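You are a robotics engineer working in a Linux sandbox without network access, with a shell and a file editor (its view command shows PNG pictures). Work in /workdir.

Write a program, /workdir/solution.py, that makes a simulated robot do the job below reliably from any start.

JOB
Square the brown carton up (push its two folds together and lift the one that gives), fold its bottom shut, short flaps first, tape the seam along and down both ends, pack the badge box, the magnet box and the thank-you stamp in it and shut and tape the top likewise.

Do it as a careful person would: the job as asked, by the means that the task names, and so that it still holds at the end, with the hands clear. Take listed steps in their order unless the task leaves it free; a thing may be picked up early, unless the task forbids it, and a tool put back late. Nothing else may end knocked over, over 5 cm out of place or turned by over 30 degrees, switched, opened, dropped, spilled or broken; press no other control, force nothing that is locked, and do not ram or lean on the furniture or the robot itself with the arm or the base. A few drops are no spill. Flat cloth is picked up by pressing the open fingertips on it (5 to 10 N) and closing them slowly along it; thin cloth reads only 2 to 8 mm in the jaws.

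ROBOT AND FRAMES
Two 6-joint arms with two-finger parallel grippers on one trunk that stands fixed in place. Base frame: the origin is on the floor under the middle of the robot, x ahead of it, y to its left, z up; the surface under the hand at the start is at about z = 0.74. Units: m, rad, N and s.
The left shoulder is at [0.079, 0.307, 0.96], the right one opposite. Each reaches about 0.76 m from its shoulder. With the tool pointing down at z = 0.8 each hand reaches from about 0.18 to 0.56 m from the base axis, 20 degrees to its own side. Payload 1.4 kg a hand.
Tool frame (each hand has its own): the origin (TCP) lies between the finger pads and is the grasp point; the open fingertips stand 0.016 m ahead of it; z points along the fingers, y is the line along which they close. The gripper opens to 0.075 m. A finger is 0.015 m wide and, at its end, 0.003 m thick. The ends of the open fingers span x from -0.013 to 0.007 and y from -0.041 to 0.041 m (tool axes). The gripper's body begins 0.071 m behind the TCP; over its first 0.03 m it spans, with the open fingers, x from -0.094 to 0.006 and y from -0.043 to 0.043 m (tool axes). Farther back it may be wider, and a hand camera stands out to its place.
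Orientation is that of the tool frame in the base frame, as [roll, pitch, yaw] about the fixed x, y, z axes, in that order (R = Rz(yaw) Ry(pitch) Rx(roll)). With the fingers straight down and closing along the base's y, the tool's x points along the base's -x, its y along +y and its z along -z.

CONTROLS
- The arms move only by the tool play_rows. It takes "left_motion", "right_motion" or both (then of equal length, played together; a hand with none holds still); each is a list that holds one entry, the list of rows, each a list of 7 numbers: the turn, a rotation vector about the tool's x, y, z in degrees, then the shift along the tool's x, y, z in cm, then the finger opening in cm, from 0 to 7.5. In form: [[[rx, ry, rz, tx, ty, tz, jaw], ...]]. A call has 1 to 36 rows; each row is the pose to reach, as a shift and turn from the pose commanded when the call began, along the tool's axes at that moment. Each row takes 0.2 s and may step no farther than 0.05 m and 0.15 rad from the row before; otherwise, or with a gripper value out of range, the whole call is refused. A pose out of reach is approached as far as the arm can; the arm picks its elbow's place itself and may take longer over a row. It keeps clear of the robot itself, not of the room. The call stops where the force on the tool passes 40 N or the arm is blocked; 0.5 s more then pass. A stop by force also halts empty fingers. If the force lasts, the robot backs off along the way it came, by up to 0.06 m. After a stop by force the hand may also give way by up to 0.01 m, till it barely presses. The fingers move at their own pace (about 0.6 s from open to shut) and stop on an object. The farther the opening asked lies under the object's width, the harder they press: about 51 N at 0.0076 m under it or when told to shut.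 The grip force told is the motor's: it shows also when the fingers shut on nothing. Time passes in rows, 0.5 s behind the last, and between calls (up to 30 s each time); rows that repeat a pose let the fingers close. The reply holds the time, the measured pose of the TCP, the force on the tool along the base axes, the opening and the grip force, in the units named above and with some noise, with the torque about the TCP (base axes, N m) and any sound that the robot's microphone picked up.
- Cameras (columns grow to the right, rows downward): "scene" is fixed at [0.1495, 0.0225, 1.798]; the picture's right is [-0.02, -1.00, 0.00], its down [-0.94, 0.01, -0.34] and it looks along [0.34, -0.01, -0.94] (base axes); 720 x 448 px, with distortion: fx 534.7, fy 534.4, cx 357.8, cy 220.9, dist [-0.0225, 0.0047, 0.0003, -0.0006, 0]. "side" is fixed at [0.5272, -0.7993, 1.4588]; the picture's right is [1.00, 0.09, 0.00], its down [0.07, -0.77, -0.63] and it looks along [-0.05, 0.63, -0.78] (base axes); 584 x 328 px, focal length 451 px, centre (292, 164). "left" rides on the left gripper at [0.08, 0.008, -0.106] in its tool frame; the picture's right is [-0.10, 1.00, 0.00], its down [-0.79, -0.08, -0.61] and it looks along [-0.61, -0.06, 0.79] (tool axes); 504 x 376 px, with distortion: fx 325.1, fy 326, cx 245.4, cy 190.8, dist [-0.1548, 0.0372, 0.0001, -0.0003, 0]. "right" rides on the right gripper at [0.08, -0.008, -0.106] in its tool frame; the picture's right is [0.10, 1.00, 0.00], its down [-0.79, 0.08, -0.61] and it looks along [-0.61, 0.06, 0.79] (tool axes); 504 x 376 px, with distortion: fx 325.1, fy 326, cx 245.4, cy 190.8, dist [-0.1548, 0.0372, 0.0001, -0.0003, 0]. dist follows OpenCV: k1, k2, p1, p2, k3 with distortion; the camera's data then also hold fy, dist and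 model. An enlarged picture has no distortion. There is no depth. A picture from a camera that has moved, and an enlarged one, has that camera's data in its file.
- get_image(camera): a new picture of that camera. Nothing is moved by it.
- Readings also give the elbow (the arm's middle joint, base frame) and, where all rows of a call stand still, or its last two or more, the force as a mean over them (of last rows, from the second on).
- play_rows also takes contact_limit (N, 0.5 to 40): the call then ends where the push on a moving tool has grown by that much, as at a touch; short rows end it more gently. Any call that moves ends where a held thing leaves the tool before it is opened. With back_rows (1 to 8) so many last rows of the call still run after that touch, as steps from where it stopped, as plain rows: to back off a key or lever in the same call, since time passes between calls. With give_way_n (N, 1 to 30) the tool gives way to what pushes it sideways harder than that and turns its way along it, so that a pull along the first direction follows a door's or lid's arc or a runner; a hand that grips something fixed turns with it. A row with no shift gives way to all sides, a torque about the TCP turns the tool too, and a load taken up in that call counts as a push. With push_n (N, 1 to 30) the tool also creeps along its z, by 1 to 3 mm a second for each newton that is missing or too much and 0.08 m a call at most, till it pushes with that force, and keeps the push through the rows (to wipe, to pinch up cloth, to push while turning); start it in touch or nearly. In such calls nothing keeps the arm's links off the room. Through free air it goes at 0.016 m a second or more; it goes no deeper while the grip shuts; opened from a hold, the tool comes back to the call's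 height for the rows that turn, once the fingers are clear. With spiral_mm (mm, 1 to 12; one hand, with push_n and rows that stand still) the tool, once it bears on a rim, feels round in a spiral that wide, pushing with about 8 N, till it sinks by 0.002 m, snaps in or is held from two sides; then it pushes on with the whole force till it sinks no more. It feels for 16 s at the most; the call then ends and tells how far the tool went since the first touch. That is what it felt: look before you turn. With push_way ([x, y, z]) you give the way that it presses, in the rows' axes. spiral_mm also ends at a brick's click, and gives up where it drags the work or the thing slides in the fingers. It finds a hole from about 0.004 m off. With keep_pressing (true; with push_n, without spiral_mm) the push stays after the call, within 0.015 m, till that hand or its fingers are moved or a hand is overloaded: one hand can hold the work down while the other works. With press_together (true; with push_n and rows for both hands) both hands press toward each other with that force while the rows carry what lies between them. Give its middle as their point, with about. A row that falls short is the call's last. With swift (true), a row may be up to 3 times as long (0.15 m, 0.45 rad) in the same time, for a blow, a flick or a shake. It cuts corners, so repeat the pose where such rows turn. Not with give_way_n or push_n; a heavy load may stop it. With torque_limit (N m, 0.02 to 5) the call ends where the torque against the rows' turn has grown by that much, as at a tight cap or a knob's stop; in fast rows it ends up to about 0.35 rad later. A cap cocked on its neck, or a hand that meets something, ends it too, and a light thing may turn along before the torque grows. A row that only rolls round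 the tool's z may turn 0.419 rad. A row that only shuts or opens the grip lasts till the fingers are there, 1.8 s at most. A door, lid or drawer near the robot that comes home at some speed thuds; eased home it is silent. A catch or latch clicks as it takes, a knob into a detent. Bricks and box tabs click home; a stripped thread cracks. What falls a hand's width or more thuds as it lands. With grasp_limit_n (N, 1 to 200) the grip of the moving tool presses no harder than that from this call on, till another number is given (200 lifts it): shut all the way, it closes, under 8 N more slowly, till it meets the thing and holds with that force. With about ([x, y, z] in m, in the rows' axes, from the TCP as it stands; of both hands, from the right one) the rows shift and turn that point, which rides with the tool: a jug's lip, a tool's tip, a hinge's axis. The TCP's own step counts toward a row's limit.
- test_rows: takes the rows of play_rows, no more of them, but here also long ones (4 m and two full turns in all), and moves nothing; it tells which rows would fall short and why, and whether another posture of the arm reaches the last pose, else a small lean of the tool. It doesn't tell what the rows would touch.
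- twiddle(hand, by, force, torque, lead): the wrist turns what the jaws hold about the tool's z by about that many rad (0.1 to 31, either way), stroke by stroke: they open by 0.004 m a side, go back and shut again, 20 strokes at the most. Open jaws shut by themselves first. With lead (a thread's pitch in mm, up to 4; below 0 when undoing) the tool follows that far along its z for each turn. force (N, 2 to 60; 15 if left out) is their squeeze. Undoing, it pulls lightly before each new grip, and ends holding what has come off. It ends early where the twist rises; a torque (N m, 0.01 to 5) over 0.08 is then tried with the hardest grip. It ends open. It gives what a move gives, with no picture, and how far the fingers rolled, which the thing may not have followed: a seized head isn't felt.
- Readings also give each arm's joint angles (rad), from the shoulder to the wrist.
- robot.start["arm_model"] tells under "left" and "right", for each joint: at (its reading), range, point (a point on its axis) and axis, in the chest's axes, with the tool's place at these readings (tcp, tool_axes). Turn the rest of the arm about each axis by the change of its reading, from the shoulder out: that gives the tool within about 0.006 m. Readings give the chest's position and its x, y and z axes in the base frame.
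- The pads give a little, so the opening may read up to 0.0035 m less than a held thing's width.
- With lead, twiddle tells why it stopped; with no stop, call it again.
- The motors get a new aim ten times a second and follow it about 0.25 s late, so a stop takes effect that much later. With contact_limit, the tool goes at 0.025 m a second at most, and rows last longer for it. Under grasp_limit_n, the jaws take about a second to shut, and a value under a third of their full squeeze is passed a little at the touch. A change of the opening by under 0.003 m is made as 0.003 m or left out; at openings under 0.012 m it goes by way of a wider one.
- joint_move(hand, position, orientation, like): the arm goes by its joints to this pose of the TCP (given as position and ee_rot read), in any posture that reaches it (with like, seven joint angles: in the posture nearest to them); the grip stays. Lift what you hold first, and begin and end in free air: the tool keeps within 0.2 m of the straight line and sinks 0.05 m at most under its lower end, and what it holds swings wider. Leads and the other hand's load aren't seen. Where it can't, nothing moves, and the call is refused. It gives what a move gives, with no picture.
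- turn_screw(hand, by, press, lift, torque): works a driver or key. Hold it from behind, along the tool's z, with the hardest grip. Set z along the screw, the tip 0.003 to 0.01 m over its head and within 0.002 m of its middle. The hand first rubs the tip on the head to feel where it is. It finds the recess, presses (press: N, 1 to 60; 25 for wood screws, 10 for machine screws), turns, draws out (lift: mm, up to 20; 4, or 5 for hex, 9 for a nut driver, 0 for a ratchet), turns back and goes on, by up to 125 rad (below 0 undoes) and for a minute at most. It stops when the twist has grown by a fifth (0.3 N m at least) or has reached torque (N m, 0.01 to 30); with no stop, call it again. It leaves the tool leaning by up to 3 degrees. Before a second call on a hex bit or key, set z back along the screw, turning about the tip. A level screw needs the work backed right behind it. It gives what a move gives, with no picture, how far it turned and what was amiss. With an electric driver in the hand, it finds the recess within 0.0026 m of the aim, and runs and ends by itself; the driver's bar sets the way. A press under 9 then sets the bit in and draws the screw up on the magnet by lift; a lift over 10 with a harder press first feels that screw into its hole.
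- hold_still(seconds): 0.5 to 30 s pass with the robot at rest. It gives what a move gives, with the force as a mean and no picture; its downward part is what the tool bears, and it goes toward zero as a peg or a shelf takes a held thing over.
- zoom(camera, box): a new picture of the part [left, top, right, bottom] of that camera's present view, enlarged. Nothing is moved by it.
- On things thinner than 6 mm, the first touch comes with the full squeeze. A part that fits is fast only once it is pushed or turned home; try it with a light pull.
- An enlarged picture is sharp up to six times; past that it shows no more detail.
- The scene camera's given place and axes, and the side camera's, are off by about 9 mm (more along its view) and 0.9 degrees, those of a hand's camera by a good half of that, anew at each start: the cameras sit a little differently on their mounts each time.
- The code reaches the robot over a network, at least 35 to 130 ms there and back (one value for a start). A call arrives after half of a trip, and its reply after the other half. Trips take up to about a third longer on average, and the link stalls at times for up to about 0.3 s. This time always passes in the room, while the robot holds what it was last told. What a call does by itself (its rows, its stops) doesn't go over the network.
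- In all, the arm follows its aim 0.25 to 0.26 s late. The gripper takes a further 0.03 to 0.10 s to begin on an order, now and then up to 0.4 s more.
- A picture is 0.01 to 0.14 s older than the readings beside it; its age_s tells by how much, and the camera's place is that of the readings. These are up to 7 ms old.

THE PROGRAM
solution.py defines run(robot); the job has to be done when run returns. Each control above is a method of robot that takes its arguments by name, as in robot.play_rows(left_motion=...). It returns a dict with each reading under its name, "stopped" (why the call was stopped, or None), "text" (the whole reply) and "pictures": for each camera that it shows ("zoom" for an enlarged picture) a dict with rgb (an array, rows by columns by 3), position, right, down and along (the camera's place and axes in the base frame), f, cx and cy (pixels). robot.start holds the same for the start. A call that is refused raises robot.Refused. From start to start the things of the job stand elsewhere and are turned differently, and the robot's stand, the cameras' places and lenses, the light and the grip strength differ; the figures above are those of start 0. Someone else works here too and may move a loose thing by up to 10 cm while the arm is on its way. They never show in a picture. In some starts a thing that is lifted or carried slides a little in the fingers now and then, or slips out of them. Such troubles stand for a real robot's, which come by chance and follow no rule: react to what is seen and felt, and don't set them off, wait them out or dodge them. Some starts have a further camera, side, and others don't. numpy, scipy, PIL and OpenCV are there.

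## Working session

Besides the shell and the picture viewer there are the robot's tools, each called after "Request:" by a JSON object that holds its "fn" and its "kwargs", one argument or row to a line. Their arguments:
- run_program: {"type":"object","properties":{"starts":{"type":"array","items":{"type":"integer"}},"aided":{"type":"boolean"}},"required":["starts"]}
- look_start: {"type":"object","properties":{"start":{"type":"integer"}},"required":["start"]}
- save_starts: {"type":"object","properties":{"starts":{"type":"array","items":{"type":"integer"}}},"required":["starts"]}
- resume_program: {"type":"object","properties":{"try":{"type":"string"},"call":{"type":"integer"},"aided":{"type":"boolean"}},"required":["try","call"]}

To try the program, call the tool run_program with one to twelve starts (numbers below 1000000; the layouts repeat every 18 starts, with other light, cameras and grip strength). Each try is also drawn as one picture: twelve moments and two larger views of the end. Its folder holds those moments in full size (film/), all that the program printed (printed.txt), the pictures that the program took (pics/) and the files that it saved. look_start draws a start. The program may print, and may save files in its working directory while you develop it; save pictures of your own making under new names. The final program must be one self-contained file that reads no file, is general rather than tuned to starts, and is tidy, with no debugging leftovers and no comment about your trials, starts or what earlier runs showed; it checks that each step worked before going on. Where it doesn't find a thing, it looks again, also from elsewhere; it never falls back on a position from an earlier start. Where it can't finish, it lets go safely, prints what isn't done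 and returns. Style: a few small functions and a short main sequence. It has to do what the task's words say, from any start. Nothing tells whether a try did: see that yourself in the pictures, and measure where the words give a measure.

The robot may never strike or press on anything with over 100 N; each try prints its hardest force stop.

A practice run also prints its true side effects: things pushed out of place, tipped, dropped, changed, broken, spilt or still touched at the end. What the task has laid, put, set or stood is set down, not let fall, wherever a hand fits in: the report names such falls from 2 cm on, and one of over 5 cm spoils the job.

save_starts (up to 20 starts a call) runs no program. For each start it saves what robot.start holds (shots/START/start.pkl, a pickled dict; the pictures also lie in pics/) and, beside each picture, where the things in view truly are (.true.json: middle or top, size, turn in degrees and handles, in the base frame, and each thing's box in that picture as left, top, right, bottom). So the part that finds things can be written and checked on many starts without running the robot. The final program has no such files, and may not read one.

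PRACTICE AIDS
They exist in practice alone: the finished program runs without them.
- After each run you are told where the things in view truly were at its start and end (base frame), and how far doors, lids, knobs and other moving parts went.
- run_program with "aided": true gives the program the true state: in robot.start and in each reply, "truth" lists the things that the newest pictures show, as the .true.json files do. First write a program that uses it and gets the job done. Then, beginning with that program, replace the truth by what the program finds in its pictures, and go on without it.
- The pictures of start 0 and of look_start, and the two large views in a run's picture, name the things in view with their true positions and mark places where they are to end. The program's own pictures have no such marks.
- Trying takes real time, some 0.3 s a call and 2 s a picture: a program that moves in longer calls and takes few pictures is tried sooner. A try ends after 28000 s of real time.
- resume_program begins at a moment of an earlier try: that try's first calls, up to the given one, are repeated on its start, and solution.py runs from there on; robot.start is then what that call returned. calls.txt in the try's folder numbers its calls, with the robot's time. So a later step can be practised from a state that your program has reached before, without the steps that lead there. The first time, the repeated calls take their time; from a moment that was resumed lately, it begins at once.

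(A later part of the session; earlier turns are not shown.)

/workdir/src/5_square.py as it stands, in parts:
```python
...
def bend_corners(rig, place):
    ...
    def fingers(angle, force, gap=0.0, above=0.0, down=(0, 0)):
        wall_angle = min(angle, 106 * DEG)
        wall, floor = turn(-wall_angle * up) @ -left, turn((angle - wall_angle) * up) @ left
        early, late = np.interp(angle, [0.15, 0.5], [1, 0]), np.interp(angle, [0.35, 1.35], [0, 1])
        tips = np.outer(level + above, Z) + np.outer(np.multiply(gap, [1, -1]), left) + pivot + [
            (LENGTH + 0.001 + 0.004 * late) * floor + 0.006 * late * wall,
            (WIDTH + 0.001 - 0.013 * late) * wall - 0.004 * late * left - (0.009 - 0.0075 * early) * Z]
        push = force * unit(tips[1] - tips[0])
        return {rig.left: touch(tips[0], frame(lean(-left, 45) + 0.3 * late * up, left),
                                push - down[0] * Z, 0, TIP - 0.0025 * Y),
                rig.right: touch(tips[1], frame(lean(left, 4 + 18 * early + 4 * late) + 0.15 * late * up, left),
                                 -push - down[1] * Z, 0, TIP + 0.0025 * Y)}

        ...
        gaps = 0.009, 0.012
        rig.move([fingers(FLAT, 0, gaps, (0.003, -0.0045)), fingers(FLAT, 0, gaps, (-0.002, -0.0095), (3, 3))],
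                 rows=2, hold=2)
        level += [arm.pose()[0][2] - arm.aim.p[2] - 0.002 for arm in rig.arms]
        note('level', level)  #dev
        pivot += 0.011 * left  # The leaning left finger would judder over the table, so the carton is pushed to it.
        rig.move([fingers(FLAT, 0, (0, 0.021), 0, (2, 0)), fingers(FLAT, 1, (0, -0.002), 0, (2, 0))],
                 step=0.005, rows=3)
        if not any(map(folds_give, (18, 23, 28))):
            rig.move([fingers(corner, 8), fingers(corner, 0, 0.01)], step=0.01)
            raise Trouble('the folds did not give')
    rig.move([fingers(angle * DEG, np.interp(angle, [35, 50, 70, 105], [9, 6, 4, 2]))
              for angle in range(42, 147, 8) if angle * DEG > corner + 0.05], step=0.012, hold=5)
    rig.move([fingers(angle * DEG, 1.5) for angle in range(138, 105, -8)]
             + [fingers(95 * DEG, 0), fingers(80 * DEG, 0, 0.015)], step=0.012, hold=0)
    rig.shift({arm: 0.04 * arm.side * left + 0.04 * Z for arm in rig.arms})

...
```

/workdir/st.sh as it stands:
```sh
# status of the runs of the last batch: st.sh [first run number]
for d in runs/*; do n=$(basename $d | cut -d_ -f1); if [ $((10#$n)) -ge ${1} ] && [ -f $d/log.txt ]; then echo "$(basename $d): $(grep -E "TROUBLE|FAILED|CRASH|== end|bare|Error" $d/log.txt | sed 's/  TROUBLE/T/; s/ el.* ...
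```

```bash
cd /workdir; for s in 61 64; do echo == $s; awk '/^== square/,/^== stand/' runs/121_start$s/log.txt | grep -v "slide_flat\|pic \|withdraw\|back_off\|let_go\|rest" | cut -c1-175 | tail -42; done
```

```text
== 61
== square #104 122s C[485 -151 746] el0 az72 W2 B0/0/0/0 T0/?/0/0
  lying [ 484.8 -151.   -17.8    2.6] 0.99 [0.29, 0.38, 0.54, 0.56, 0.99] true C[485 -151 746] el0 az72 W2 B0/0/0/0 T0/?/0/0
  flat [ 484.8 -151.1  -17.8] err [0 0] 0.0
  flat [401.3 -75.2  -0.2] err [0 -1] 0.2
#116 142s bend_corners |l[392 145 834] e[-10 3 -8]2d F[-2 0 0] g0 |r[396 -294 845] e[-5 0 -3]1d F[-3 0 -1] g0 C[438 -112 746] el0 az90 W2 B0/0/0/0 T0/?/0/0
#117 144s bend_corners |l[400 130 755] e[-2 2 -2]1d F[2 0 2] g0 |r[398 -278 762] e[-3 0 -1]0d F[0 -1 1] g0 C[438 -112 746] el0 az90 W2 B0/0/0/0 T0/?/0/0
#118 145s bend_corners |l[400 123 741] e[-2 1 1]1d F[0 2 9] g0 |r[397 -277 740] e[-4 -2 3]1d F[-1 -2 9] g0 C[438 -112 746] el0 az90 W2 B0/0/0/0 T0/?/0/0
  level [-0.001  0.001]
#119 148s bend_corners |l[400 124 742] e[-2 1 1]0d F[0 -1 2] g0 |r[396 -249 743] e[-4 1 -4]1d F[2 -2 -1] g0 C[438 -106 746] el0 az90 W2 B0/0/0/0 T0/?/0/0
#120 149s folds_give |l[399 123 741] e[-3 0 0]1d F[1 6 2] g0 |r[395 -248 744] e[-6 5 -4]2d F[2 -6 -1] g0 C[438 -105 746] el0 az90 W2 B0/0/0/0 T0/?/0/0
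  span 0.3710916389835771
#121 152s folds_give |l[399 124 740] e[-3 0 -1]1d F[-2 18 -1] g0 |r[395 -247 763] e[-5 3 -2]2d F[0 -18 -1] g0 C[439 -104 750] el0 az90 W2 B0/0/0/0 T0/?/0/0
#122 154s folds_give |l[399 124 740] e[-3 1 -2]1d F[3 17 0] g0 |r[397 -242 805] e[-4 -11 -5]2d F[-1 -16 0] g0 C[440 -103 758] el1 az90 W2 B0/0/0/0 T0/?/0/0
  span 18 0.3717872512225105 0.3719195399543544
#123 157s folds_give |l[404 124 740] e[2 1 -1]1d F[-2 5 4] g0 |r[397 -247 748] e[-3 5 0]1d F[-4 -5 1] g0 C[440 -104 747] el0 az89 W2 B0/0/0/0 T0/?/0/0
  span 0.37143497563847555
#124 159s folds_give |l[403 124 738] e[1 1 -3]2d F[-3 23 1] g0 |r[395 -247 763] e[-5 3 -2]1d F[0 -23 0] g0 C[441 -104 750] el0 az89 W2 B0/0/0/0 T0/?/0/0
#125 161s folds_give |l[403 125 739] e[0 1 -2]1d F[3 20 -1] g0 |r[395 -242 804] e[-5 -11 -5]2d F[-1 -21 2] g0 C[440 -103 758] el1 az89 W2 B0/0/0/0 T0/?/0/0
  span 23 0.3728589734838356 0.3728668269335999
#126 164s folds_give |l[404 124 740] e[2 0 -1]1d F[-2 5 4] g0 |r[398 -247 747] e[-2 5 0]1d F[-2 -4 0] g0 C[441 -104 747] el0 az89 W2 B0/0/0/0 T0/?/0/0
  span 0.3710656277091506
#127 166s folds_give |l[404 125 737] e[1 1 -4]2d F[-2 27 0] g0 |r[394 -248 763] e[-6 3 -3]2d F[0 -27 0] g0 C[440 -104 750] el-1 az89 W2 B0/0/0/0 T0/?/0/0
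#128 169s folds_give |l[402 124 739] e[-1 0 -2]1d F[3 25 -2] g0 |r[398 -222 828] e[-3 8 18]3d F[-1 -24 12] g0 C[441 -90 789] el0 az90 W38 B0/0/0/0 T0/?/0/0
  span 28 0.37386493299968365 0.35725893087035915
#129 173s bend_corners |l[398 126 754] e[-4 50 -138]1d F[2 1 -3] g0 |r[400 -70 867] e[-2 -2 -1]0d F[-3 -4 0] g0 C[442 -12 824] el0 az-90 W108 B0/0/0/0 T0/?/0/0
#130 178s bend_corners |l[399 87 878] e[-4 10 -13]3d F[1 4 -2] g0 |r[399 -76 867] e[-3 -7 -1]2d F[-2 -5 0] g0 C[445 -42 888] el0 az87 W135 B0/0/0/0 T0/?/0/0
#131 183s bend_corners |l[399 140 745] e[-4 -1 -2]1d F[0 -2 1] g0 |r[399 -145 867] e[-2 0 -4]1d F[4 1 1] g0 C[442 -40 818] el0 az89 W83 B0/0/0/0 T0/?/0/0
#132 184s bend_corners |l[411 182 789] e[8 1 1]2d F[-1 0 -1] g0 |r[405 -185 911] e[3 0 0]1d F[0 0 -1] g0 C[442 -40 818] el0 az89 W83 B0/0/0/0 T0/?/0/0
  lying [408.5 -16.4  -0.6  99. ] 0.87 [0.04, 0.17, 0.86, 0.87, 0.87, 0.87] true C[409 3 818] el0 az89 W83 B0/0/0/0 T0/0/0/0
== stand #134 187s C[409 3 818] el0 az89 W83 B0/0/0/0 T0/0/0/0
== 64
  span 0.367435396123037
#110 131s folds_give |l[400 124 737] e[-3 -2 -1]1d F[-1 17 3] g0 |r[386 -241 761] e[-4 6 -1]2d F[-1 -18 -2] g0 
#111 133s folds_give |l[398 125 738] e[-4 -1 -1]1d F[4 16 0] g0 |r[390 -237 801] e[0 -8 -5]1d F[0 -16 0] g0 
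  span 18 0.36648960166168215 0.36751676548550316
#112 136s folds_give |l[403 125 738] e[0 -1 0]1d F[-2 5 3] g0 |r[388 -243 745] e[-1 7 1]1d F[-1 -5 1] g0 
  span 0.3683807991381416
#113 138s folds_give |l[403 124 736] e[0 -2 -2]1d F[-1 23 2] g0 |r[385 -241 761] e[-5 6 -2]2d F[0 -23 0] g0 
#114 140s folds_give |l[398 125 737] e[-4 -1 -1]1d F[4 21 -2] g0 |r[393 -237 802] e[2 -8 -4]1d F[0 -21 1] g0 
  span 23 0.36688479166796173 0.36752435080403273
#115 143s folds_give |l[404 126 738] e[1 -1 0]1d F[-2 5 4] g0 |r[386 -242 743] e[-3 7 -1]1d F[-2 -5 0] g0 
  span 0.3680903788986273
#116 146s folds_give |l[403 125 736] e[0 -2 -2]1d F[-2 27 1] g0 |r[387 -241 762] e[-3 7 0]2d F[-2 -27 0] g0 
#117 148s folds_give |l[396 125 736] e[-6 -1 -2]2d F[2 21 -4] g0 |r[402 -236 803] e[11 -7 -3]3d F[0 -22 2] g0 
  span 28 0.3664687278981192 0.36617120764864874
#118 151s bend_corners |l[403 135 740] e[0 -1 1]0d F[-3 1 0] g0 |r[387 -259 746] e[-3 0 1]1d F[-2 1 2] g0 
  TROUBLE square the folds did not give
  lying [405.  -60.8  -2.9   7.6] 0.99 [0.3, 0.39, 0.41, 0.99, 0.99] true 
  flat [407.4 -63.6  -2.7] err [3 -2] 0.4
  flat [390.4 -69.1  -1.1] err [1 0] 0.2
#136 176s bend_corners |l[387 153 835] e[-7 5 -7]2d F[0 0 2] g0 |r[384 -287 857] e[-2 0 -4]1d F[-2 1 -1] g0 
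#137 178s bend_corners |l[391 135 755] e[-3 2 -1]1d F[0 0 2] g0 |r[385 -273 775] e[-1 -1 -1]0d F[0 0 2] g0 
#138 180s bend_corners |l[391 131 738] e[-3 4 -2]1d F[-1 2 8] g0 |r[383 -270 737] e[-3 0 0]1d F[2 -3 9] g0 
  level [-0.004 -0.002]
#139 182s bend_corners |l[391 132 738] e[-3 3 0]1d F[-2 2 6] g0 |r[383 -243 741] e[-4 2 -3]1d F[1 -1 -2] g0 
#140 184s folds_give |l[391 129 738] e[-4 0 0]1d F[-2 8 4] g0 |r[383 -237 744] e[-4 9 -1]2d F[2 -5 -1] g0 
  span 0.3664918041885263
#141 186s folds_give |l[391 128 737] e[-4 -1 -1]0d F[-3 17 2] g0 |r[383 -233 769] e[-4 11 6]3d F[0 -16 2] g0 
#142 188s folds_give |l[392 128 738] e[-3 0 -1]1d F[3 14 -1] g0 |r[385 -218 812] e[-2 7 5]2d F[0 -13 4] g0 
  span 18 0.3630685901184203 0.3544468040976333
#143 193s bend_corners |l[392 132 752] e[-2 50 -137]1d F[2 1 -2] g0 |r[387 -64 863] e[-4 -1 -1]1d F[-3 -4 0] g0 
#144 198s bend_corners |l[391 91 877] e[-3 9 -11]3d F[0 3 -3] g0 |r[386 -71 863] e[-4 -8 -2]2d F[-2 -5 -1] g0 
#145 203s bend_corners |l[390 147 741] e[-5 0 -3]1d F[-1 0 1] g0 |r[388 -139 864] e[-1 0 -4]0d F[3 2 0] g0 
#146 204s bend_corners |l[401 188 785] e[5 1 1]1d F[0 0 -2] g0 |r[386 -181 907] e[-2 -2 -1]0d F[-1 0 -2] g0 
  lying [393.    5.5  -0.4  83.5] 0.97 [0.16, 0.31, 0.53, 0.97, 0.97, 0.97] true C[392 6 818] el0 az89 W83 B0/0/0/0 T0/0/0/0
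#149 210s bend_corners |l[391 162 844] e[-3 2 -4]1d F[0 1 1] g0 |r[393 -147 969] e[1 1 -2]1d F[-4 -1 -1] g0 C[392 6 818] el0 az89 W83 B0/0/0/0 T0/0/0/0
#150 212s bend_corners |l[390 146 760] e[-4 1 -3]1d F[0 1 0] g0 |r[391 -133 886] e[-1 0 -1]0d F[1 -1 0] g0 C[392 6 818] el0 az89 W83 B0/0/0/0 T0/0/0/0
#151 214s bend_corners |l[392 133 746] e[-3 1 -2]1d F[0 0 1] g0 |r[393 -121 872] e[1 -1 0]0d F[-2 -1 0] g0 C[392 6 818] el0 az89 W83 B0/0/0/0 T0/0/0/0
#152 220s bend_corners |l[392 92 877] e[-3 11 -15]4d F[1 5 -3] g0 |r[389 -74 866] e[-4 -9 -1]3d F[-3 -5 1] g0 C[391 9 878] el0 az88 W135 B0/0/0/0 T0/0/0/0
#153 225s bend_corners |l[391 144 746] e[-4 0 -2]0d F[-2 -1 0] g0 |r[391 -142 867] e[-1 -1 -3]1d F[3 1 0] g0 C[389 8 818] el0 az89 W89 B0/0/0/0 T0/0/0/0
#154 226s bend_corners |l[405 184 790] e[10 -1 2]2d F[-1 -1 -1] g0 |r[394 -181 910] e[2 0 0]1d F[0 0 0] g0 C[389 8 818] el0 az89 W89 B0/0/0/0 T0/0/0/0
  lying [391.2   8.4  -0.9  89.5] 0.93 [0.15, 0.34, 0.68, 0.93, 0.93, 0.93] true C[389 8 818] el0 az89 W89 B0/0/0/0 T0/0/0/0
== stand #156 228s C[389 8 818] el0 az89 W89 B0/0/0/0 T0/0/0/0
```

```bash
cd /workdir && for s in 55 59 60 61 63 64 65 49; do echo $s $(grep "span [0-9][0-9] \|lying" runs/121_start$s/log.txt | sed 's/true.*//' | cut -c1-60 | awk '{if($1=="span") printf "f%s ",$2; else printf "[%s %s] ",$5,$6}'); done; grep -B14 -A2 "badge box is not in" runs/121_start61/log.txt | cut -c1-170
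```

```text
55 [ ] [0.9 2.6]] f18 f23 [ ] [73.4] 0.98] [ ] [90. ]]
59 [ ] [-27.4 2.2]] f18 f23 [ ] [83.2] 0.98] [ ] [92.1] 0.94]
60 [ ] [-4. 2.3]] f18 f23 [ ] [84.9] 0.97] [ ] [90.4] 0.97]
61 [ ] [-17.8 2.6]] f18 f23 f28 [ ] [99. ]]
63 [ ] [9.8 2.1]] f18 f23 f28 [ ] [84.3] 0.99] [ ] [90.2] 0.99]
64 [ ] [2.5] 1.0] f18 f23 f28 [ ] [7.6] 0.99] f18 [ ] [83.5] 0.97] [ ] [89.5] 0.93]
65 [ ] [3. 2.3]] f18 f23 f28 [ ] [84.3] 0.95] [ ] [96.6] 0.85]
49 [ ] [-4.4 2.2]] f18 f23 f28 [ ] [83.1] 0.87] [ ] [87.8] 0.96]
  item thank-you stamp [525 257] err [0 -2] 0
#76 69s reach_for |l[524 259 782] e[-1 2 0]0d F[-5 1 0] g75 C[485 -151 746] el0 az72 W2 B0/0/0/0 T0/?/0/0
#77 70s reach_for |l[525 259 749] e[0 1 2]1d F[0 0 1] g75 C[485 -151 746] el0 az72 W2 B0/0/0/0 T0/?/0/0
#78 74s take |l[524 258 747] e[0 1 0]0d F[-2 0 4] g40 C[485 -151 746] el0 az72 W2 B0/0/0/0 T0/?/0/0
#79 77s set_aside |l[374 326 791] e[-5 1 -3]2d F[3 1 -1] g40 C[485 -151 746] el0 az72 W2 B0/0/0/0 T0/?/0/0
#80 78s set_aside |l[376 326 749] e[-4 1 0]1d F[0 0 3] g40 C[485 -151 746] el0 az72 W2 B0/0/0/0 T0/?/0/0
#81 80s let_go |l[376 325 749] e[-4 0 0]1d F[0 0 0] g75 C[485 -151 746] el0 az72 W2 B0/0/0/0 T0/?/0/0
#82 82s set_aside |l[384 327 827] e[3 2 -2]1d F[0 0 -1] g75 C[485 -151 746] el0 az72 W2 B0/0/0/0 T0/?/0/0
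#83 84s reach_for |l[455 99 850] e[-2 -1 1]1d F[-3 3 -1] g75 C[485 -151 746] el0 az72 W2 B0/0/0/0 T0/?/0/0
#84 pic left reach_for
  item badge box [469 120] err [-5 -4] -1
#85 86s reach_for |l[468 120 784] e[-1 0 0]0d F[1 0 1] g75 C[485 -151 746] el0 az72 W2 B0/0/0/0 T0/?/0/0
#86 87s reach_for |l[469 119 759] e[0 -1 10]0d F[-1 0 6] g74 C[485 -151 746] el0 az72 W2 B0/0/0/0 T0/?/0/0
#87 93s take |l[467 119 748] e[-2 -1 -1]1d F[0 0 0] g0 C[485 -151 746] el0 az72 W2 B0/0/0/0 T0/?/0/0
  TROUBLE clear_table the badge box is not in the fingers
#88 95s let_go |l[467 119 748] e[-2 -1 -1]1d F[-2 0 1] g10 C[485 -151 746] el0 az72 W2 B0/0/0/0 T0/?/0/0
#89 96s let_go |l[467 119 747] e[-2 -1 -2]1d F[-2 0 1] g10 C[485 -151 746] el0 az72 W2 B0/0/0/0 T0/?/0/0
```

```bash
cd /workdir && for d in runs/109_start* runs/115_start* runs/120_start*; do echo $(basename $d) $(grep "span [0-9][0-9] \|TROUBLE square" $d/log.txt | awk '{if($1=="span") printf "f%s ",$2; else printf "T "}'); done | column -c 200; for r in 120_start59 121_start59 120_start65 121_start65; do echo == $r; grep "folds_give\|level" runs/$r/log.txt | cut -c1-150 | head -10; done
```

```text
== 120_start59
  level [-0.006 -0.001]
#121 153s folds_give |l[378 123 734] e[-6 3 -1]1d F[-1 9 5] g0 |r[391 -242 743] e[-7 13 -2]3d F[2 -5 -1] g0 C[392 -57 746] el0 az-88 W2 B0/0/0/0 T0/?/
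#122 155s folds_give |l[380 122 733] e[-4 2 -2]1d F[-1 17 3] g0 |r[392 -243 763] e[-6 11 -1]3d F[1 -17 -1] g0 C[393 -57 756] el0 az-88 W2 B0/0/0/0 T0/
#123 158s folds_give |l[388 120 735] e[3 0 -1]1d F[2 12 -2] g0 |r[392 -235 804] e[-6 0 -4]1d F[1 -11 0] g0 C[393 -54 776] el0 az-89 W23 B0/0/0/0 T0/?/
#124 160s folds_give |l[387 119 735] e[3 0 0]1d F[-3 5 3] g0 |r[392 -247 748] e[-6 9 3]2d F[-3 -4 2] g0 C[395 -61 748] el0 az-89 W4 B0/0/0/0 T0/?/0/0
#125 163s folds_give |l[389 118 734] e[4 -1 -1]1d F[0 23 2] g0 |r[393 -244 769] e[-5 10 6]3d F[1 -21 2] g0 C[395 -59 759] el0 az-89 W12 B0/0/0/0 T0/?/
#126 165s folds_give |l[389 119 735] e[4 0 -1]1d F[3 18 -3] g0 |r[395 -230 812] e[-3 4 4]2d F[0 -19 6] g0 C[395 -52 780] el0 az-89 W29 B0/0/0/0 T0/?/0
== 121_start59
  level [-0.006  0.   ]
#109 138s folds_give |l[396 103 734] e[-4 -2 -2]0d F[0 7 2] g0 |r[387 -261 744] e[-5 10 -3]3d F[0 -4 -2] g0 C[398 -76 746] el0 az88 W2 B0/0/0/0 T0/?/0
#110 140s folds_give |l[397 103 732] e[-3 -1 -4]1d F[-2 16 1] g0 |r[388 -259 764] e[-4 10 -1]3d F[-1 -17 -1] g0 C[399 -76 757] el0 az88 W2 B0/0/0/0 T0
#111 143s folds_give |l[397 104 733] e[-4 -1 -3]1d F[3 15 -2] g0 |r[390 -255 805] e[-3 -5 -4]1d F[0 -15 1] g0 C[401 -73 777] el1 az88 W2 B0/0/0/0 T0/?
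#112 146s folds_give |l[400 104 735] e[-1 -1 0]1d F[-2 6 2] g0 |r[390 -260 748] e[-2 10 1]2d F[-3 -4 0] g0 C[402 -76 749] el0 az88 W2 B0/0/0/0 T0/?/0/
#113 148s folds_give |l[401 103 732] e[1 -2 -3]1d F[-2 21 -1] g0 |r[387 -258 765] e[-5 11 0]3d F[-1 -22 0] g0 C[401 -76 758] el0 az87 W10 B0/0/0/0 T0/
#114 150s folds_give |l[402 104 733] e[1 -1 -3]0d F[3 20 -3] g0 |r[389 -244 812] e[-4 6 3]2d F[-2 -17 6] g0 C[401 -68 780] el0 az87 W29 B0/0/0/0 T0/?/
== 120_start65
  level [-0.    -0.002]
#110 132s folds_give |l[371 99 744] e[-1 -1 2]1d F[-3 8 1] g0 |r[389 -267 741] e[-5 7 -3]2d F[1 -7 -2] g0 
#111 134s folds_give |l[373 99 742] e[1 -1 1]2d F[-2 18 -1] g0 |r[389 -267 760] e[-5 6 -3]2d F[0 -17 -1] g0 
#112 136s folds_give |l[374 99 743] e[2 -1 1]0d F[3 14 1] g0 |r[390 -262 803] e[-2 -8 -4]1d F[2 -15 0] g0 
#113 139s folds_give |l[374 100 743] e[2 0 1]1d F[-2 6 4] g0 |r[389 -268 746] e[-5 7 2]1d F[-2 -5 1] g0 
#114 141s folds_give |l[374 99 741] e[2 -1 -1]1d F[-4 24 2] g0 |r[390 -266 764] e[-4 7 2]2d F[2 -23 1] g0 
#115 144s folds_give |l[374 100 742] e[2 0 -1]0d F[3 21 0] g0 |r[390 -249 813] e[-3 4 7]2d F[1 -19 8] g0 
== 121_start65
  level [-0.005 -0.002]
#127 155s folds_give |l[369 110 736] e[-5 0 0]1d F[-3 8 5] g0 |r[396 -256 743] e[-4 9 -2]2d F[2 -5 -1] g0 
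#128 158s folds_give |l[369 109 736] e[-5 -1 -1]1d F[-4 17 0] g0 |r[395 -254 760] e[-4 9 -3]3d F[1 -17 -2] g0 
#129 160s folds_give |l[371 110 737] e[-3 0 0]1d F[1 16 -2] g0 |r[396 -250 804] e[-2 -5 -3]1d F[0 -15 1] g0 
#130 163s folds_give |l[377 111 736] e[3 1 -1]1d F[-2 6 3] g0 |r[396 -256 746] e[-3 9 1]2d F[-2 -4 2] g0 
#131 165s folds_give |l[376 110 735] e[2 0 -2]1d F[-4 22 1] g0 |r[395 -255 760] e[-4 9 -3]2d F[2 -22 -1] g0 
#132 167s folds_give |l[375 110 736] e[1 0 -1]0d F[2 20 -1] g0 |r[395 -250 803] e[-3 -5 -4]1d F[0 -20 2] g0 
#133 170s folds_give |l[379 111 736] e[4 1 -1]1d F[-2 6 5] g0 |r[396 -256 745] e[-4 9 0]2d F[-2 -4 0] g0 
#134 172s folds_give |l[378 110 735] e[3 0 -2]2d F[-4 27 1] g0 |r[395 -254 762] e[-4 10 -1]2d F[2 -27 -1] g0 
#135 175s folds_give |l[378 108 738] e[3 -1 1]1d F[1 23 -3] g0 |r[395 -239 810] e[-3 5 3]1d F[1 -21 8] g0 bash: column: command not found
```

```bash
cd /workdir && for d in runs/109_start* runs/115_start* runs/120_start*; do echo -n "$(basename $d | sed s/_start/:/) $(grep "span [0-9][0-9] \|TROUBLE square" $d/log.txt | awk '{if($1=="span") printf "%s ",$2; else printf "T "}')| "; done
```

```text
109:36 18 | 109:37 18 | 109:38 18 | 109:39 18 23 28 T 18 23 | 109:40 18 | 109:41 18 | 109:42 18 | 109:43 18 | 109:44 18 | 109:45 T 18 | 109:46 18 23 | 109:47 18 23 | 115:51 18 | 115:55 18 | 115:59 18 | 120:51 18 | 120:55 T 18 | 120:59 18 23 | 120:60 T T 18 | 120:61 18 23 28 | 120:62 18 | 120:63 | 120:64 18 | 120:65 18 23 | 
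```

```bash
cd /workdir && cp -r src /tmp/src_121 && sed -i 's/(0.009 - 0.0075 \* early)/(0.009 - 0.0105 * early)/; s/(18, 23, 28)/(14, 18, 23, 28)/' src/5_square.py && ./mk.py -u square -t 3 && cat dev/wrap.py | head -80
```

```text
import pickle,inspect,traceback,sys
np.set_printoptions(precision=3,suppress=True,linewidth=220)
_LOG=open('log.txt','w'); D=dict(n=0,T={},gauge=np.zeros(3),gp=np.zeros(3),pics=[],notes=[],t=0); RIG=None
def log(*a): print(*a,file=_LOG,flush=True)
def mm(v): return '['+' '.join(str(int(round(1000*x))) for x in v)+']'
def ii(v): return '['+' '.join(str(int(round(x))) for x in v)+']'
def mine(p): return D['gp']+[*D['gauge'][:2],0]+turn(D['gauge'][2]*Z)@(np.array(p)-D['gp'])
def true_flat(T):
    P=[];Q=[]
    for k,q in(('c',(-0.075,0)),('c back wall',(0.075,0)),('c back top flap',(0.075,0.0888)),('c back bottom flap',(0.075,-0.0888)),('c front top flap',(-0.075,0.0888)),('c front bottom flap',(-0.075,-0.0888))):
        if k in T: P.append(T[k]['centre'][:2]); Q.append((q[1],-q[0]))
    P=np.array(P);Q=np.array(Q); zp=(P-P.mean(0))@[1,1j]; zq=(Q-Q.mean(0))@[1,1j]; yaw=np.angle((zp*zq.conj()).sum())
    return np.array((*(P.mean(0)-turn(yaw*Z)[:2,:2]@Q.mean(0)),yaw))
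def true_box(T=None):
    T=T or D['T']; H2=np.array(T['c right wall']['pivot']); H4=np.array(T['c left wall']['pivot']); a=-unit(T['c left wall']['axis']); u=unit(next(T[k]['axis'] for k in('c front top flap','c back top flap','c front bottom flap','c back bottom flap','zz') if k in T or k=='zz')); G=turn(D['gauge'][2]*Z)
    return mine((H2+H4)/2),G@a,G@u
def box_line():
    T=D['T']
    try:
        C,a,u=true_box(); f=lambda e:'/'.join(str(int(round(T[f'c {w} {e} flap']['now']))) if f'c {w} {e} flap' in T else '?' for w in('left','right','front','back'))
        return f"C{mm(C)} el{np.degrees(np.arcsin(a[2])):.0f} az{wrap(np.arctan2(u[1],u[0]),np.pi)/DEG:.0f} W{T['c left wall']['now']:.0f} B{f('bottom')} T{f('top')}"
    except KeyError: return ''
class Proxy:
    def __init__(s,robot): s.r=robot; s.Refused=robot.Refused; s.start=robot.start; s.see(robot.start)
    def see(s,r):
        D['fresh']={t['name'].replace('brown carton','c').strip():t for t in r.get('truth',[])}; D['T'].update(D['fresh']); D['t']=r.get('time',D['t'])
    def __getattr__(s,name):
        def call(**k):
            r=getattr(s.r,name)(**k); D['n']+=1; s.see(r); D['r']=r
            who=[f.function for f in inspect.stack(0)[1:9] if f.function not in('send','move','go','travel','grip','shift','swing','settle','look','overview','attempt','f','run','<lambda>','<module>')]; D['who']=who[0] if who else ''
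            if name in('get_image','zoom'): log(f"#{D['n']} pic {k['camera']} {D['who']}")
            else: D['pending']=name
            return r
        return call
_take=Rig.take_in
def take_in(s,r):
    _take(s,r)
    if D.pop('pending',None) and s.left.aim:
        t=f"#{D['n']} {D['t']:.0f}s {D['who']}"
        for a in s.arms:
            if norm(a.aim.p-a.home.p)>0.01:
                p,R=a.pose(); t+=f" |{a.name[0]}{mm(a.point())} e{mm(p-a.aim.p)}{norm(turn_of(R.T@a.aim.R))/DEG:.0f}d F{ii(r[a.name+'_ft_force'])} g{a.gap*1000:.0f}"
                dq=a.read-a.motors(a.aim)[0]
                if np.abs(dq).max()>0.12 and not a.aim.wrench.any() or globals().get('QQ'): t+=f" q{ii(a.read/DEG)} dq{ii(dq/DEG)} sent{ii(a.solve(*a.sent)[0]/DEG)}"
        log(t,box_line(),*[f'{k}:{v}' for k,v in r.items() if k=='heard' or k=='stopped' and v or 'reach' in k or 'leant' in k])
Rig.take_in=take_in
def _wrap_view(fn):
    def f(s,*a,**k):
        v=fn(s,*a,**k); D['pics'].append(dict(n=D['n'],p=v.p,R=v.R,table=v.table,T=dict(D['T']),fresh=list(D['fresh']),who=D['who'],arms=[x.pose() for x in s.arms],gauge=(D['gauge'],D['gp']))); return v
    return f
Rig.look=_wrap_view(Rig.look); Rig.overview=_wrap_view(Rig.overview)
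def gun_true(gun):
    from scipy.optimize import least_squares
    G=D['T']['teal tape gun']; c=np.array(G['centre']); Gz=turn(D['gauge'][2]*Z); R0=Gz.T@gun.arm.pose()[1]@gun.R
    def res(w):
        R=turn(w)@R0; return np.r_[(R@[-0.0935,-0.017,0]-np.array(G['handles'][0])+c)/0.0005,wrap(np.arctan2(R[1,0],R[0,0])/DEG-G['yaw'],180)/0.3,(np.arccos(R[2,2])/DEG-G['tilt'])/0.3,w/0.3]
    return mine(c),Gz@turn(least_squares(res,np.zeros(3)).x)@R0
def true_rim():
    C,a,u=true_box(); u=unit(u*[1,1,0]); u=u*np.sign(u[0]); return C+a*np.sign(a[2])*LONG_WALL/2,np.array([u,cross(Z,u),Z])
def note(kind,*a,**k):
    T=D['T']
    try:
        if not T: log('  '+kind,*[x for x in a if not isinstance(x,Fit)])
        elif kind=='cal':
            F=a[0]; log('  cal seen %.2f matched %.2f'%(F.seen,F.matched),'z',np.round(F.x[9:]/np.r_[ARM_DOUBT,ARM_DOUBT],1).tolist().__repr__().replace(', ',' '))
            tf=true_flat(T); D['gauge']=F.x[:3]-tf; D['gp']=np.r_[tf[:2],0]; log('  gauge',np.round(D['gauge']*[1000,1000,1/DEG],1))
        elif kind=='item' and a[1] is not None: t=T[a[0].replace('tape','teal tape')]; log('  item',a[0],mm(a[1][:2]),'err',mm(a[1][:2]-mine(t['centre'])[:2]),round(wrap((a[1][2]-D['gauge'][2])/DEG-t['yaw'],180)))
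        elif kind=='flat': tf=true_flat(T); log('  flat',np.round(a[0]*[1000,1000,1/DEG],1),'err',mm(a[0][:2]-mine([*tf[:2],0])[:2]),round(wrap(a[0][2]-D['gauge'][2]-tf[2])/DEG,1))
        elif kind=='lying': log('  lying',np.round(a[0]*[1000,1000,1/DEG,1/DEG],1),round(a[1],2),a[2],'true',box_line())
        elif kind=='gun':
            gun,box=a[:2]; c,R=gun_true(gun); p,Rt=gun.arm.pose(); Rg=Rt@gun.R; C,A=true_rim(); P=c+R@ROLLER
            log('  gun',*a[2:],'in hand',mm(Rg.T@(c+R@GUN_GRIP[0]-p-Rt@gun.p-Rg@GUN_GRIP[0])),np.round(turn_of(Rg.T@R)/DEG,1),'roller true',mm(A@(P-C)),'read',mm(np.array([box.u,box.v,Z])@(gun.roller()-box.c)),'al',round(np.arcsin(-R[2,0])/DEG),*(['dq',np.round((gun.arm.read-gun.arm.motors(gun.arm.aim)[0])/DEG,1),'q',ii(gun.arm.read/DEG),'F',ii(D['r']['right_ft_force'])] if globals().get('DQ') else []))
        elif kind=='box': log('  box',mm(a[0][:2]),ii(a[0][2:]/DEG),round(a[1],2),round(a[2],2),'true',box_line())
        else: log('  '+kind,*a)
    except KeyError: log('  '+kind,*a)
def run(robot):
    global RIG
    P=Proxy(robot); first=0
    if 'RESUME' in globals():
```

Request:
{"fn": "run_program", "kwargs": {
  "starts": [63,64,65,49],
  "aided": true
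}}

```text
start 63: the program ran to its end; ended at 189 s after 131 calls; force stops 0; side effects: none; picture: runs/122_start63/film.png
truly, at the start (base frame, m): brown carton middle [0.307, -0.124, 0.742], turned -80.0 degrees; badge box middle [0.369, 0.185, 0.755], turned 85.0 degrees; brown carton inside top [0.264, -0.132, 0.818], turned -80.0 degrees; magnet box middle [0.422, 0.069, 0.757], turned -109.0 degrees; thank-you stamp middle [0.566, 0.084, 0.752], turned 137.0 degrees; brown carton left wall middle [0.301, -0.089, 0.748], turned to 2.0 degrees (shut 90.0, open 0.0); brown carton left bottom flap middle [0.218, -0.104, 0.748], turned to 0.0 degrees (shut 90.0, open 0.0); brown carton front bottom flap middle [0.22, -0.14, 0.742], turned to 0.0 degrees (shut 90.0, open 0.0); brown carton left top flap middle [0.385, -0.074, 0.748], turned to 0.0 degrees (shut 90.0, open 0.0); brown carton front top flap middle [0.395, -0.108, 0.742], turned to 0.0 degrees (shut 90.0, open 0.0); brown carton back wall middle [0.334, -0.271, 0.751], turned to 178.0 degrees (shut 90.0, open 0.0); brown carton back bottom flap middle [0.247, -0.287, 0.751], turned to 0.0 degrees (shut 90.0, open 0.0); brown carton back top flap middle [0.421, -0.256, 0.751], turned to 0.0 degrees (shut 90.0, open 0.0); teal tape gun middle [0.456, -0.505, 0.769], turned 28.0 degrees
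truly, at the end (base frame, m): brown carton middle [0.408, 0.002, 0.742], turned -89.0 degrees; badge box middle [0.287, 0.325, 0.755], turned 0.0 degrees; magnet box middle [0.391, 0.327, 0.757], turned -179.0 degrees; thank-you stamp middle [0.492, 0.331, 0.752], turned -179.0 degrees; brown carton right bottom flap middle [0.325, -0.112, 0.818], turned to -0.1 degrees (shut 90.0, open 0.0); brown carton left bottom flap middle [0.322, 0.111, 0.819], turned to -0.0 degrees (shut 90.0, open 0.0); teal tape gun middle [0.456, -0.505, 0.769], turned 28.0 degrees; brown carton right wall middle [0.41, -0.111, 0.819], turned to 89.0 degrees (shut 90.0, open 0.0); brown carton left wall middle [0.406, 0.113, 0.819], turned to 89.0 degrees (shut 90.0, open 0.0); brown carton back bottom flap middle [0.319, -0.002, 0.895], turned to 0.0 degrees (shut 90.0, open 0.0); brown carton right top flap middle [0.495, -0.11, 0.818], turned to -0.1 degrees (shut 90.0, open 0.0); brown carton left top flap middle [0.491, 0.114, 0.819], turned to 0.0 degrees (shut 90.0, open 0.0); brown carton back wall middle [0.408, 0.0, 0.895], turned to 91.0 degrees (shut 90.0, open 0.0)
truly, parts that move: brown carton left wall turns from 90 (shut) to 0 (open) degrees: 2 at the start, 2 to 135 on the way, 89 at the end; brown carton left bottom flap turns from 90 (shut) to 0 (open) degrees: 0 at the start, 0 to 0 on the way, -0 at the end; brown carton front bottom flap turns from 90 (shut) to 0 (open) degrees: 0 at the start, 0 to 0.5 on the way, 0.5 at the end; brown carton left top flap turns from 90 (shut) to 0 (open) degrees: 0 at the start, 0 to 0 on the way, 0 at the end; brown carton front top flap turns from 90 (shut) to 0 (open) degrees: 0 at the start, 0 to 0.1 on the way, 0.1 at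 the end; brown carton back wall turns from 90 (shut) to 0 (open) degrees: 178 at the start, 45 to 178 on the way, 91 at the end; brown carton back bottom flap turns from 90 (shut) to 0 (open) degrees: 0 at the start, 0 to 0 on the way, 0 at the end; brown carton back top flap turns from 90 (shut) to 0 (open) degrees: 0 at the start, 0 to 0 on the way, 0 at the end

start 64: the program ran to its end; ended at 195 s after 134 calls; force stops 0; side effects: none; picture: runs/122_start64/film.png
truly, at the start (base frame, m): brown carton middle [0.362, 0.053, 0.742], turned -65.0 degrees; badge box middle [0.246, 0.251, 0.755], turned 80.0 degrees; brown carton inside top [0.321, 0.034, 0.818], turned -65.0 degrees; magnet box middle [0.365, 0.293, 0.757], turned 99.0 degrees; thank-you stamp middle [0.577, 0.172, 0.752], turned -45.0 degrees; brown carton back bottom flap middle [0.345, -0.12, 0.751], turned to 0.0 degrees (shut 90.0, open 0.0); brown carton front bottom flap middle [0.281, 0.016, 0.742], turned to 0.0 degrees (shut 90.0, open 0.0); brown carton left bottom flap middle [0.27, 0.049, 0.748], turned to 0.0 degrees (shut 90.0, open 0.0); brown carton back wall middle [0.425, -0.083, 0.751], turned to 178.0 degrees (shut 90.0, open 0.0); brown carton left top flap middle [0.424, 0.121, 0.748], turned to 0.0 degrees (shut 90.0, open 0.0); brown carton left wall middle [0.347, 0.085, 0.748], turned to 2.0 degrees (shut 90.0, open 0.0); brown carton front top flap middle [0.442, 0.091, 0.742], turned to 0.0 degrees (shut 90.0, open 0.0); brown carton back top flap middle [0.506, -0.045, 0.751], turned to 0.0 degrees (shut 90.0, open 0.0); teal tape gun middle [0.409, -0.388, 0.769], turned 14.0 degrees
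truly, at the end (base frame, m): brown carton middle [0.413, 0.007, 0.742], turned -92.0 degrees; badge box middle [0.411, 0.329, 0.755], turned 1.0 degrees; brown carton inside top [0.368, 0.009, 0.818], turned -92.0 degrees; magnet box middle [0.309, 0.327, 0.757], turned -179.0 degrees; thank-you stamp middle [0.509, 0.33, 0.752], turned 1.0 degrees; teal tape gun middle [0.409, -0.388, 0.769], turned 14.0 degrees; brown carton left bottom flap middle [0.332, 0.121, 0.819], turned to -0.0 degrees (shut 90.0, open 0.0); brown carton right bottom flap middle [0.324, -0.103, 0.818], turned to -0.0 degrees (shut 90.0, open 0.0); brown carton left wall middle [0.417, 0.118, 0.819], turned to 88.9 degrees (shut 90.0, open 0.0); brown carton right wall middle [0.408, -0.106, 0.819], turned to 88.9 degrees (shut 90.0, open 0.0); brown carton back bottom flap middle [0.324, 0.008, 0.895], turned to 0.0 degrees (shut 90.0, open 0.0); brown carton right top flap middle [0.493, -0.109, 0.818], turned to -0.0 degrees (shut 90.0, open 0.0); brown carton left top flap middle [0.502, 0.114, 0.819], turned to -0.0 degrees (shut 90.0, open 0.0); brown carton back wall middle [0.413, 0.004, 0.895], turned to 91.1 degrees (shut 90.0, open 0.0)
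truly, parts that move: brown carton back bottom flap turns from 90 (shut) to 0 (open) degrees: 0 at the start, 0 to 0 on the way, 0 at the end; brown carton front bottom flap turns from 90 (shut) to 0 (open) degrees: 0 at the start, 0 to 0.1 on the way, 0 at the end; brown carton left bottom flap turns from 90 (shut) to 0 (open) degrees: 0 at the start, 0 to 0 on the way, -0 at the end; brown carton back wall turns from 90 (shut) to 0 (open) degrees: 178 at the start, 45 to 178 on the way, 91.1 at the end; brown carton left top flap turns from 90 (shut) to 0 (open) degrees: 0 at the start, 0 to 0 on the way, -0 at the end; brown carton left wall turns from 90 (shut) to 0 (open) degrees: 2 at the start, 2 to 135 on the way, 88.9 at the end; brown carton front top flap turns from 90 (shut) to 0 (open) degrees: 0 at the start, 0 to 0.1 on the way, 0.1 at the end; brown carton back top flap turns from 90 (shut) to 0 (open) degrees: 0 at the start, 0 to 0 on the way, 0 at the end

start 65: the program ran to its end; ended at 205 s after 142 calls; force stops 0; side effects: none; picture: runs/122_start65/film.png
truly, at the start (base frame, m): brown carton middle [0.303, -0.123, 0.742], turned -87.0 degrees; badge box middle [0.312, 0.106, 0.755], turned -67.0 degrees; brown carton inside top [0.258, -0.126, 0.818], turned -87.0 degrees; magnet box middle [0.463, 0.123, 0.757], turned 70.0 degrees; thank-you stamp middle [0.556, 0.092, 0.752], turned 66.0 degrees; brown carton front top flap middle [0.392, -0.119, 0.742], turned to 0.0 degrees (shut 90.0, open 0.0); brown carton left top flap middle [0.386, -0.084, 0.748], turned to 0.0 degrees (shut 90.0, open 0.0); brown carton back top flap middle [0.399, -0.269, 0.751], turned to 0.0 degrees (shut 90.0, open 0.0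); brown carton left wall middle [0.301, -0.088, 0.748], turned to 2.0 degrees (shut 90.0, open 0.0); brown carton back wall middle [0.31, -0.273, 0.751], turned to 178.0 degrees (shut 90.0, open 0.0); brown carton front bottom flap middle [0.214, -0.128, 0.742], turned to 0.0 degrees (shut 90.0, open 0.0); brown carton left bottom flap middle [0.216, -0.093, 0.748], turned to 0.0 degrees (shut 90.0, open 0.0); brown carton back bottom flap middle [0.222, -0.278, 0.751], turned to 0.0 degrees (shut 90.0, open 0.0); teal tape gun middle [0.46, -0.541, 0.769], turned -5.0 degrees
truly, at the end (base frame, m): badge box middle [0.298, 0.322, 0.755], turned 0.0 degrees; brown carton inside top [0.358, -0.007, 0.818], turned -87.0 degrees; magnet box middle [0.401, 0.324, 0.757], turned 0.0 degrees; thank-you stamp middle [0.496, 0.313, 0.752], turned 1.0 degrees; brown carton right bottom flap middle [0.324, -0.121, 0.818], turned to -0.0 degrees (shut 90.0, open 0.0); brown carton left bottom flap middle [0.313, 0.103, 0.819], turned to 0.0 degrees (shut 90.0, open 0.0); brown carton left wall middle [0.398, 0.107, 0.819], turned to 89.7 degrees (shut 90.0, open 0.0); brown carton right wall middle [0.409, -0.117, 0.819], turned to 89.7 degrees (shut 90.0, open 0.0); teal tape gun middle [0.46, -0.541, 0.769], turned -5.0 degrees; brown carton left top flap middle [0.482, 0.111, 0.819], turned to 0.0 degrees (shut 90.0, open 0.0); brown carton back bottom flap middle [0.314, -0.01, 0.895], turned to 0.0 degrees (shut 90.0, open 0.0); brown carton right top flap middle [0.493, -0.113, 0.818], turned to -0.0 degrees (shut 90.0, open 0.0); brown carton back wall middle [0.403, -0.005, 0.895], turned to 90.3 degrees (shut 90.0, open 0.0)
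truly, parts that move: brown carton front top flap turns from 90 (shut) to 0 (open) degrees: 0 at the start, 0 to 0 on the way, 0 at the end; brown carton left top flap turns from 90 (shut) to 0 (open) degrees: 0 at the start, 0 to 0 on the way, 0 at the end; brown carton back top flap turns from 90 (shut) to 0 (open) degrees: 0 at the start, 0 to 0 on the way, 0 at the end; brown carton left wall turns from 90 (shut) to 0 (open) degrees: 2 at the start, 2 to 135 on the way, 89.7 at the end; brown carton back wall turns from 90 (shut) to 0 (open) degrees: 178 at the start, 45 to 178 on the way, 90.3 at the end; brown carton front bottom flap turns from 90 (shut) to 0 (open) degrees: 0 at the start, 0 to 0.1 on the way, 0.1 at the end; brown carton left bottom flap turns from 90 (shut) to 0 (open) degrees: 0 at the start, 0 to 0 on the way, 0 at the end; brown carton back bottom flap turns from 90 (shut) to 0 (open) degrees: 0 at the start, 0 to 0 on the way, 0 at the end
clear_table: the badge box is not in the fingers

start 49: the program ran to its end; ended at 260 s after 169 calls; force stops 0; side effects: none; picture: runs/122_start49/film.png
truly, at the start (base frame, m): brown carton middle [0.513, -0.089, 0.742], turned -95.0 degrees; badge box middle [0.316, 0.065, 0.755], turned -110.0 degrees; brown carton inside top [0.469, -0.085, 0.818], turned -95.0 degrees; magnet box middle [0.428, 0.133, 0.757], turned -24.0 degrees; thank-you stamp middle [0.549, 0.076, 0.752], turned 171.0 degrees; brown carton back bottom flap middle [0.412, -0.231, 0.751], turned to 0.0 degrees (shut 90.0, open 0.0); brown carton right bottom flap middle [0.413, -0.266, 0.744], turned to -0.0 degrees (shut 90.0, open 0.0); brown carton front bottom flap middle [0.425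, -0.081, 0.742], turned to 0.0 degrees (shut 90.0, open 0.0); brown carton back wall middle [0.501, -0.238, 0.751], turned to 178.0 degrees (shut 90.0, open 0.0); brown carton right wall middle [0.498, -0.273, 0.744], turned to 2.0 degrees (shut 90.0, open 0.0); brown carton left bottom flap middle [0.432, -0.047, 0.748], turned to 0.0 degrees (shut 90.0, open 0.0); brown carton left wall middle [0.516, -0.054, 0.748], turned to 2.0 degrees (shut 90.0, open 0.0); brown carton back top flap middle [0.589, -0.245, 0.751], turned to 0.0 degrees (shut 90.0, open 0.0); teal tape gun middle [0.46, -0.469, 0.769], turned 31.0 degrees; brown carton front top flap middle [0.602, -0.096, 0.742], turned to 0.0 degrees (shut 90.0, open 0.0); brown carton left top flap middle [0.601, -0.061, 0.748], turned to 0.0 degrees (shut 90.0, open 0.0)
truly, at the end (base frame, m): brown carton middle [0.407, 0.021, 0.742], turned -92.0 degrees; badge box middle [0.382, 0.325, 0.755], turned -179.0 degrees; brown carton inside top [0.362, 0.023, 0.818], turned -92.0 degrees; magnet box middle [0.281, 0.325, 0.757], turned 0.0 degrees; thank-you stamp middle [0.485, 0.323, 0.752], turned -179.0 degrees; brown carton left bottom flap middle [0.326, 0.135, 0.819], turned to 0.0 degrees (shut 90.0, open 0.0); teal tape gun middle [0.46, -0.469, 0.769], turned 31.0 degrees; brown carton left wall middle [0.411, 0.131, 0.819], turned to 88.6 degrees (shut 90.0, open 0.0); brown carton right bottom flap middle [0.317, -0.089, 0.818], turned to -0.1 degrees (shut 90.0, open 0.0); brown carton back bottom flap middle [0.318, 0.021, 0.895], turned to 0.1 degrees (shut 90.0, open 0.0); brown carton right wall middle [0.402, -0.092, 0.819], turned to 88.6 degrees (shut 90.0, open 0.0); brown carton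 left top flap middle [0.496, 0.128, 0.819], turned to 0.0 degrees (shut 90.0, open 0.0); brown carton back wall middle [0.406, 0.018, 0.895], turned to 91.4 degrees (shut 90.0, open 0.0); brown carton right top flap middle [0.487, -0.096, 0.818], turned to -0.0 degrees (shut 90.0, open 0.0)
truly, parts that move: brown carton back bottom flap turns from 90 (shut) to 0 (open) degrees: 0 at the start, 0 to 0.1 on the way, 0.1 at the end; brown carton right bottom flap turns from 90 (shut) to 0 (open) degrees: -0 at the start, -0.1 to -0 on the way, -0.1 at the end; brown carton front bottom flap turns from 90 (shut) to 0 (open) degrees: 0 at the start, 0 to 0 on the way, 0 at the end; brown carton back wall turns from 90 (shut) to 0 (open) degrees: 178 at the start, 45 to 178 on the way, 91.4 at the end; brown carton right wall turns from 90 (shut) to 0 (open) degrees: 2 at the start, 2 to 135 on the way, 88.6 at the end; brown carton left bottom flap turns from 90 (shut) to 0 (open) degrees: 0 at the start, 0 to 0 on the way, 0 at the end; brown carton left wall turns from 90 (shut) to 0 (open) degrees: 2 at the start, 2 to 135 on the way, 88.6 at the end; brown carton back top flap turns from 90 (shut) to 0 (open) degrees: 0 at the start, 0 to 0 on the way, 0 at the end
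square: the folds did not give
```

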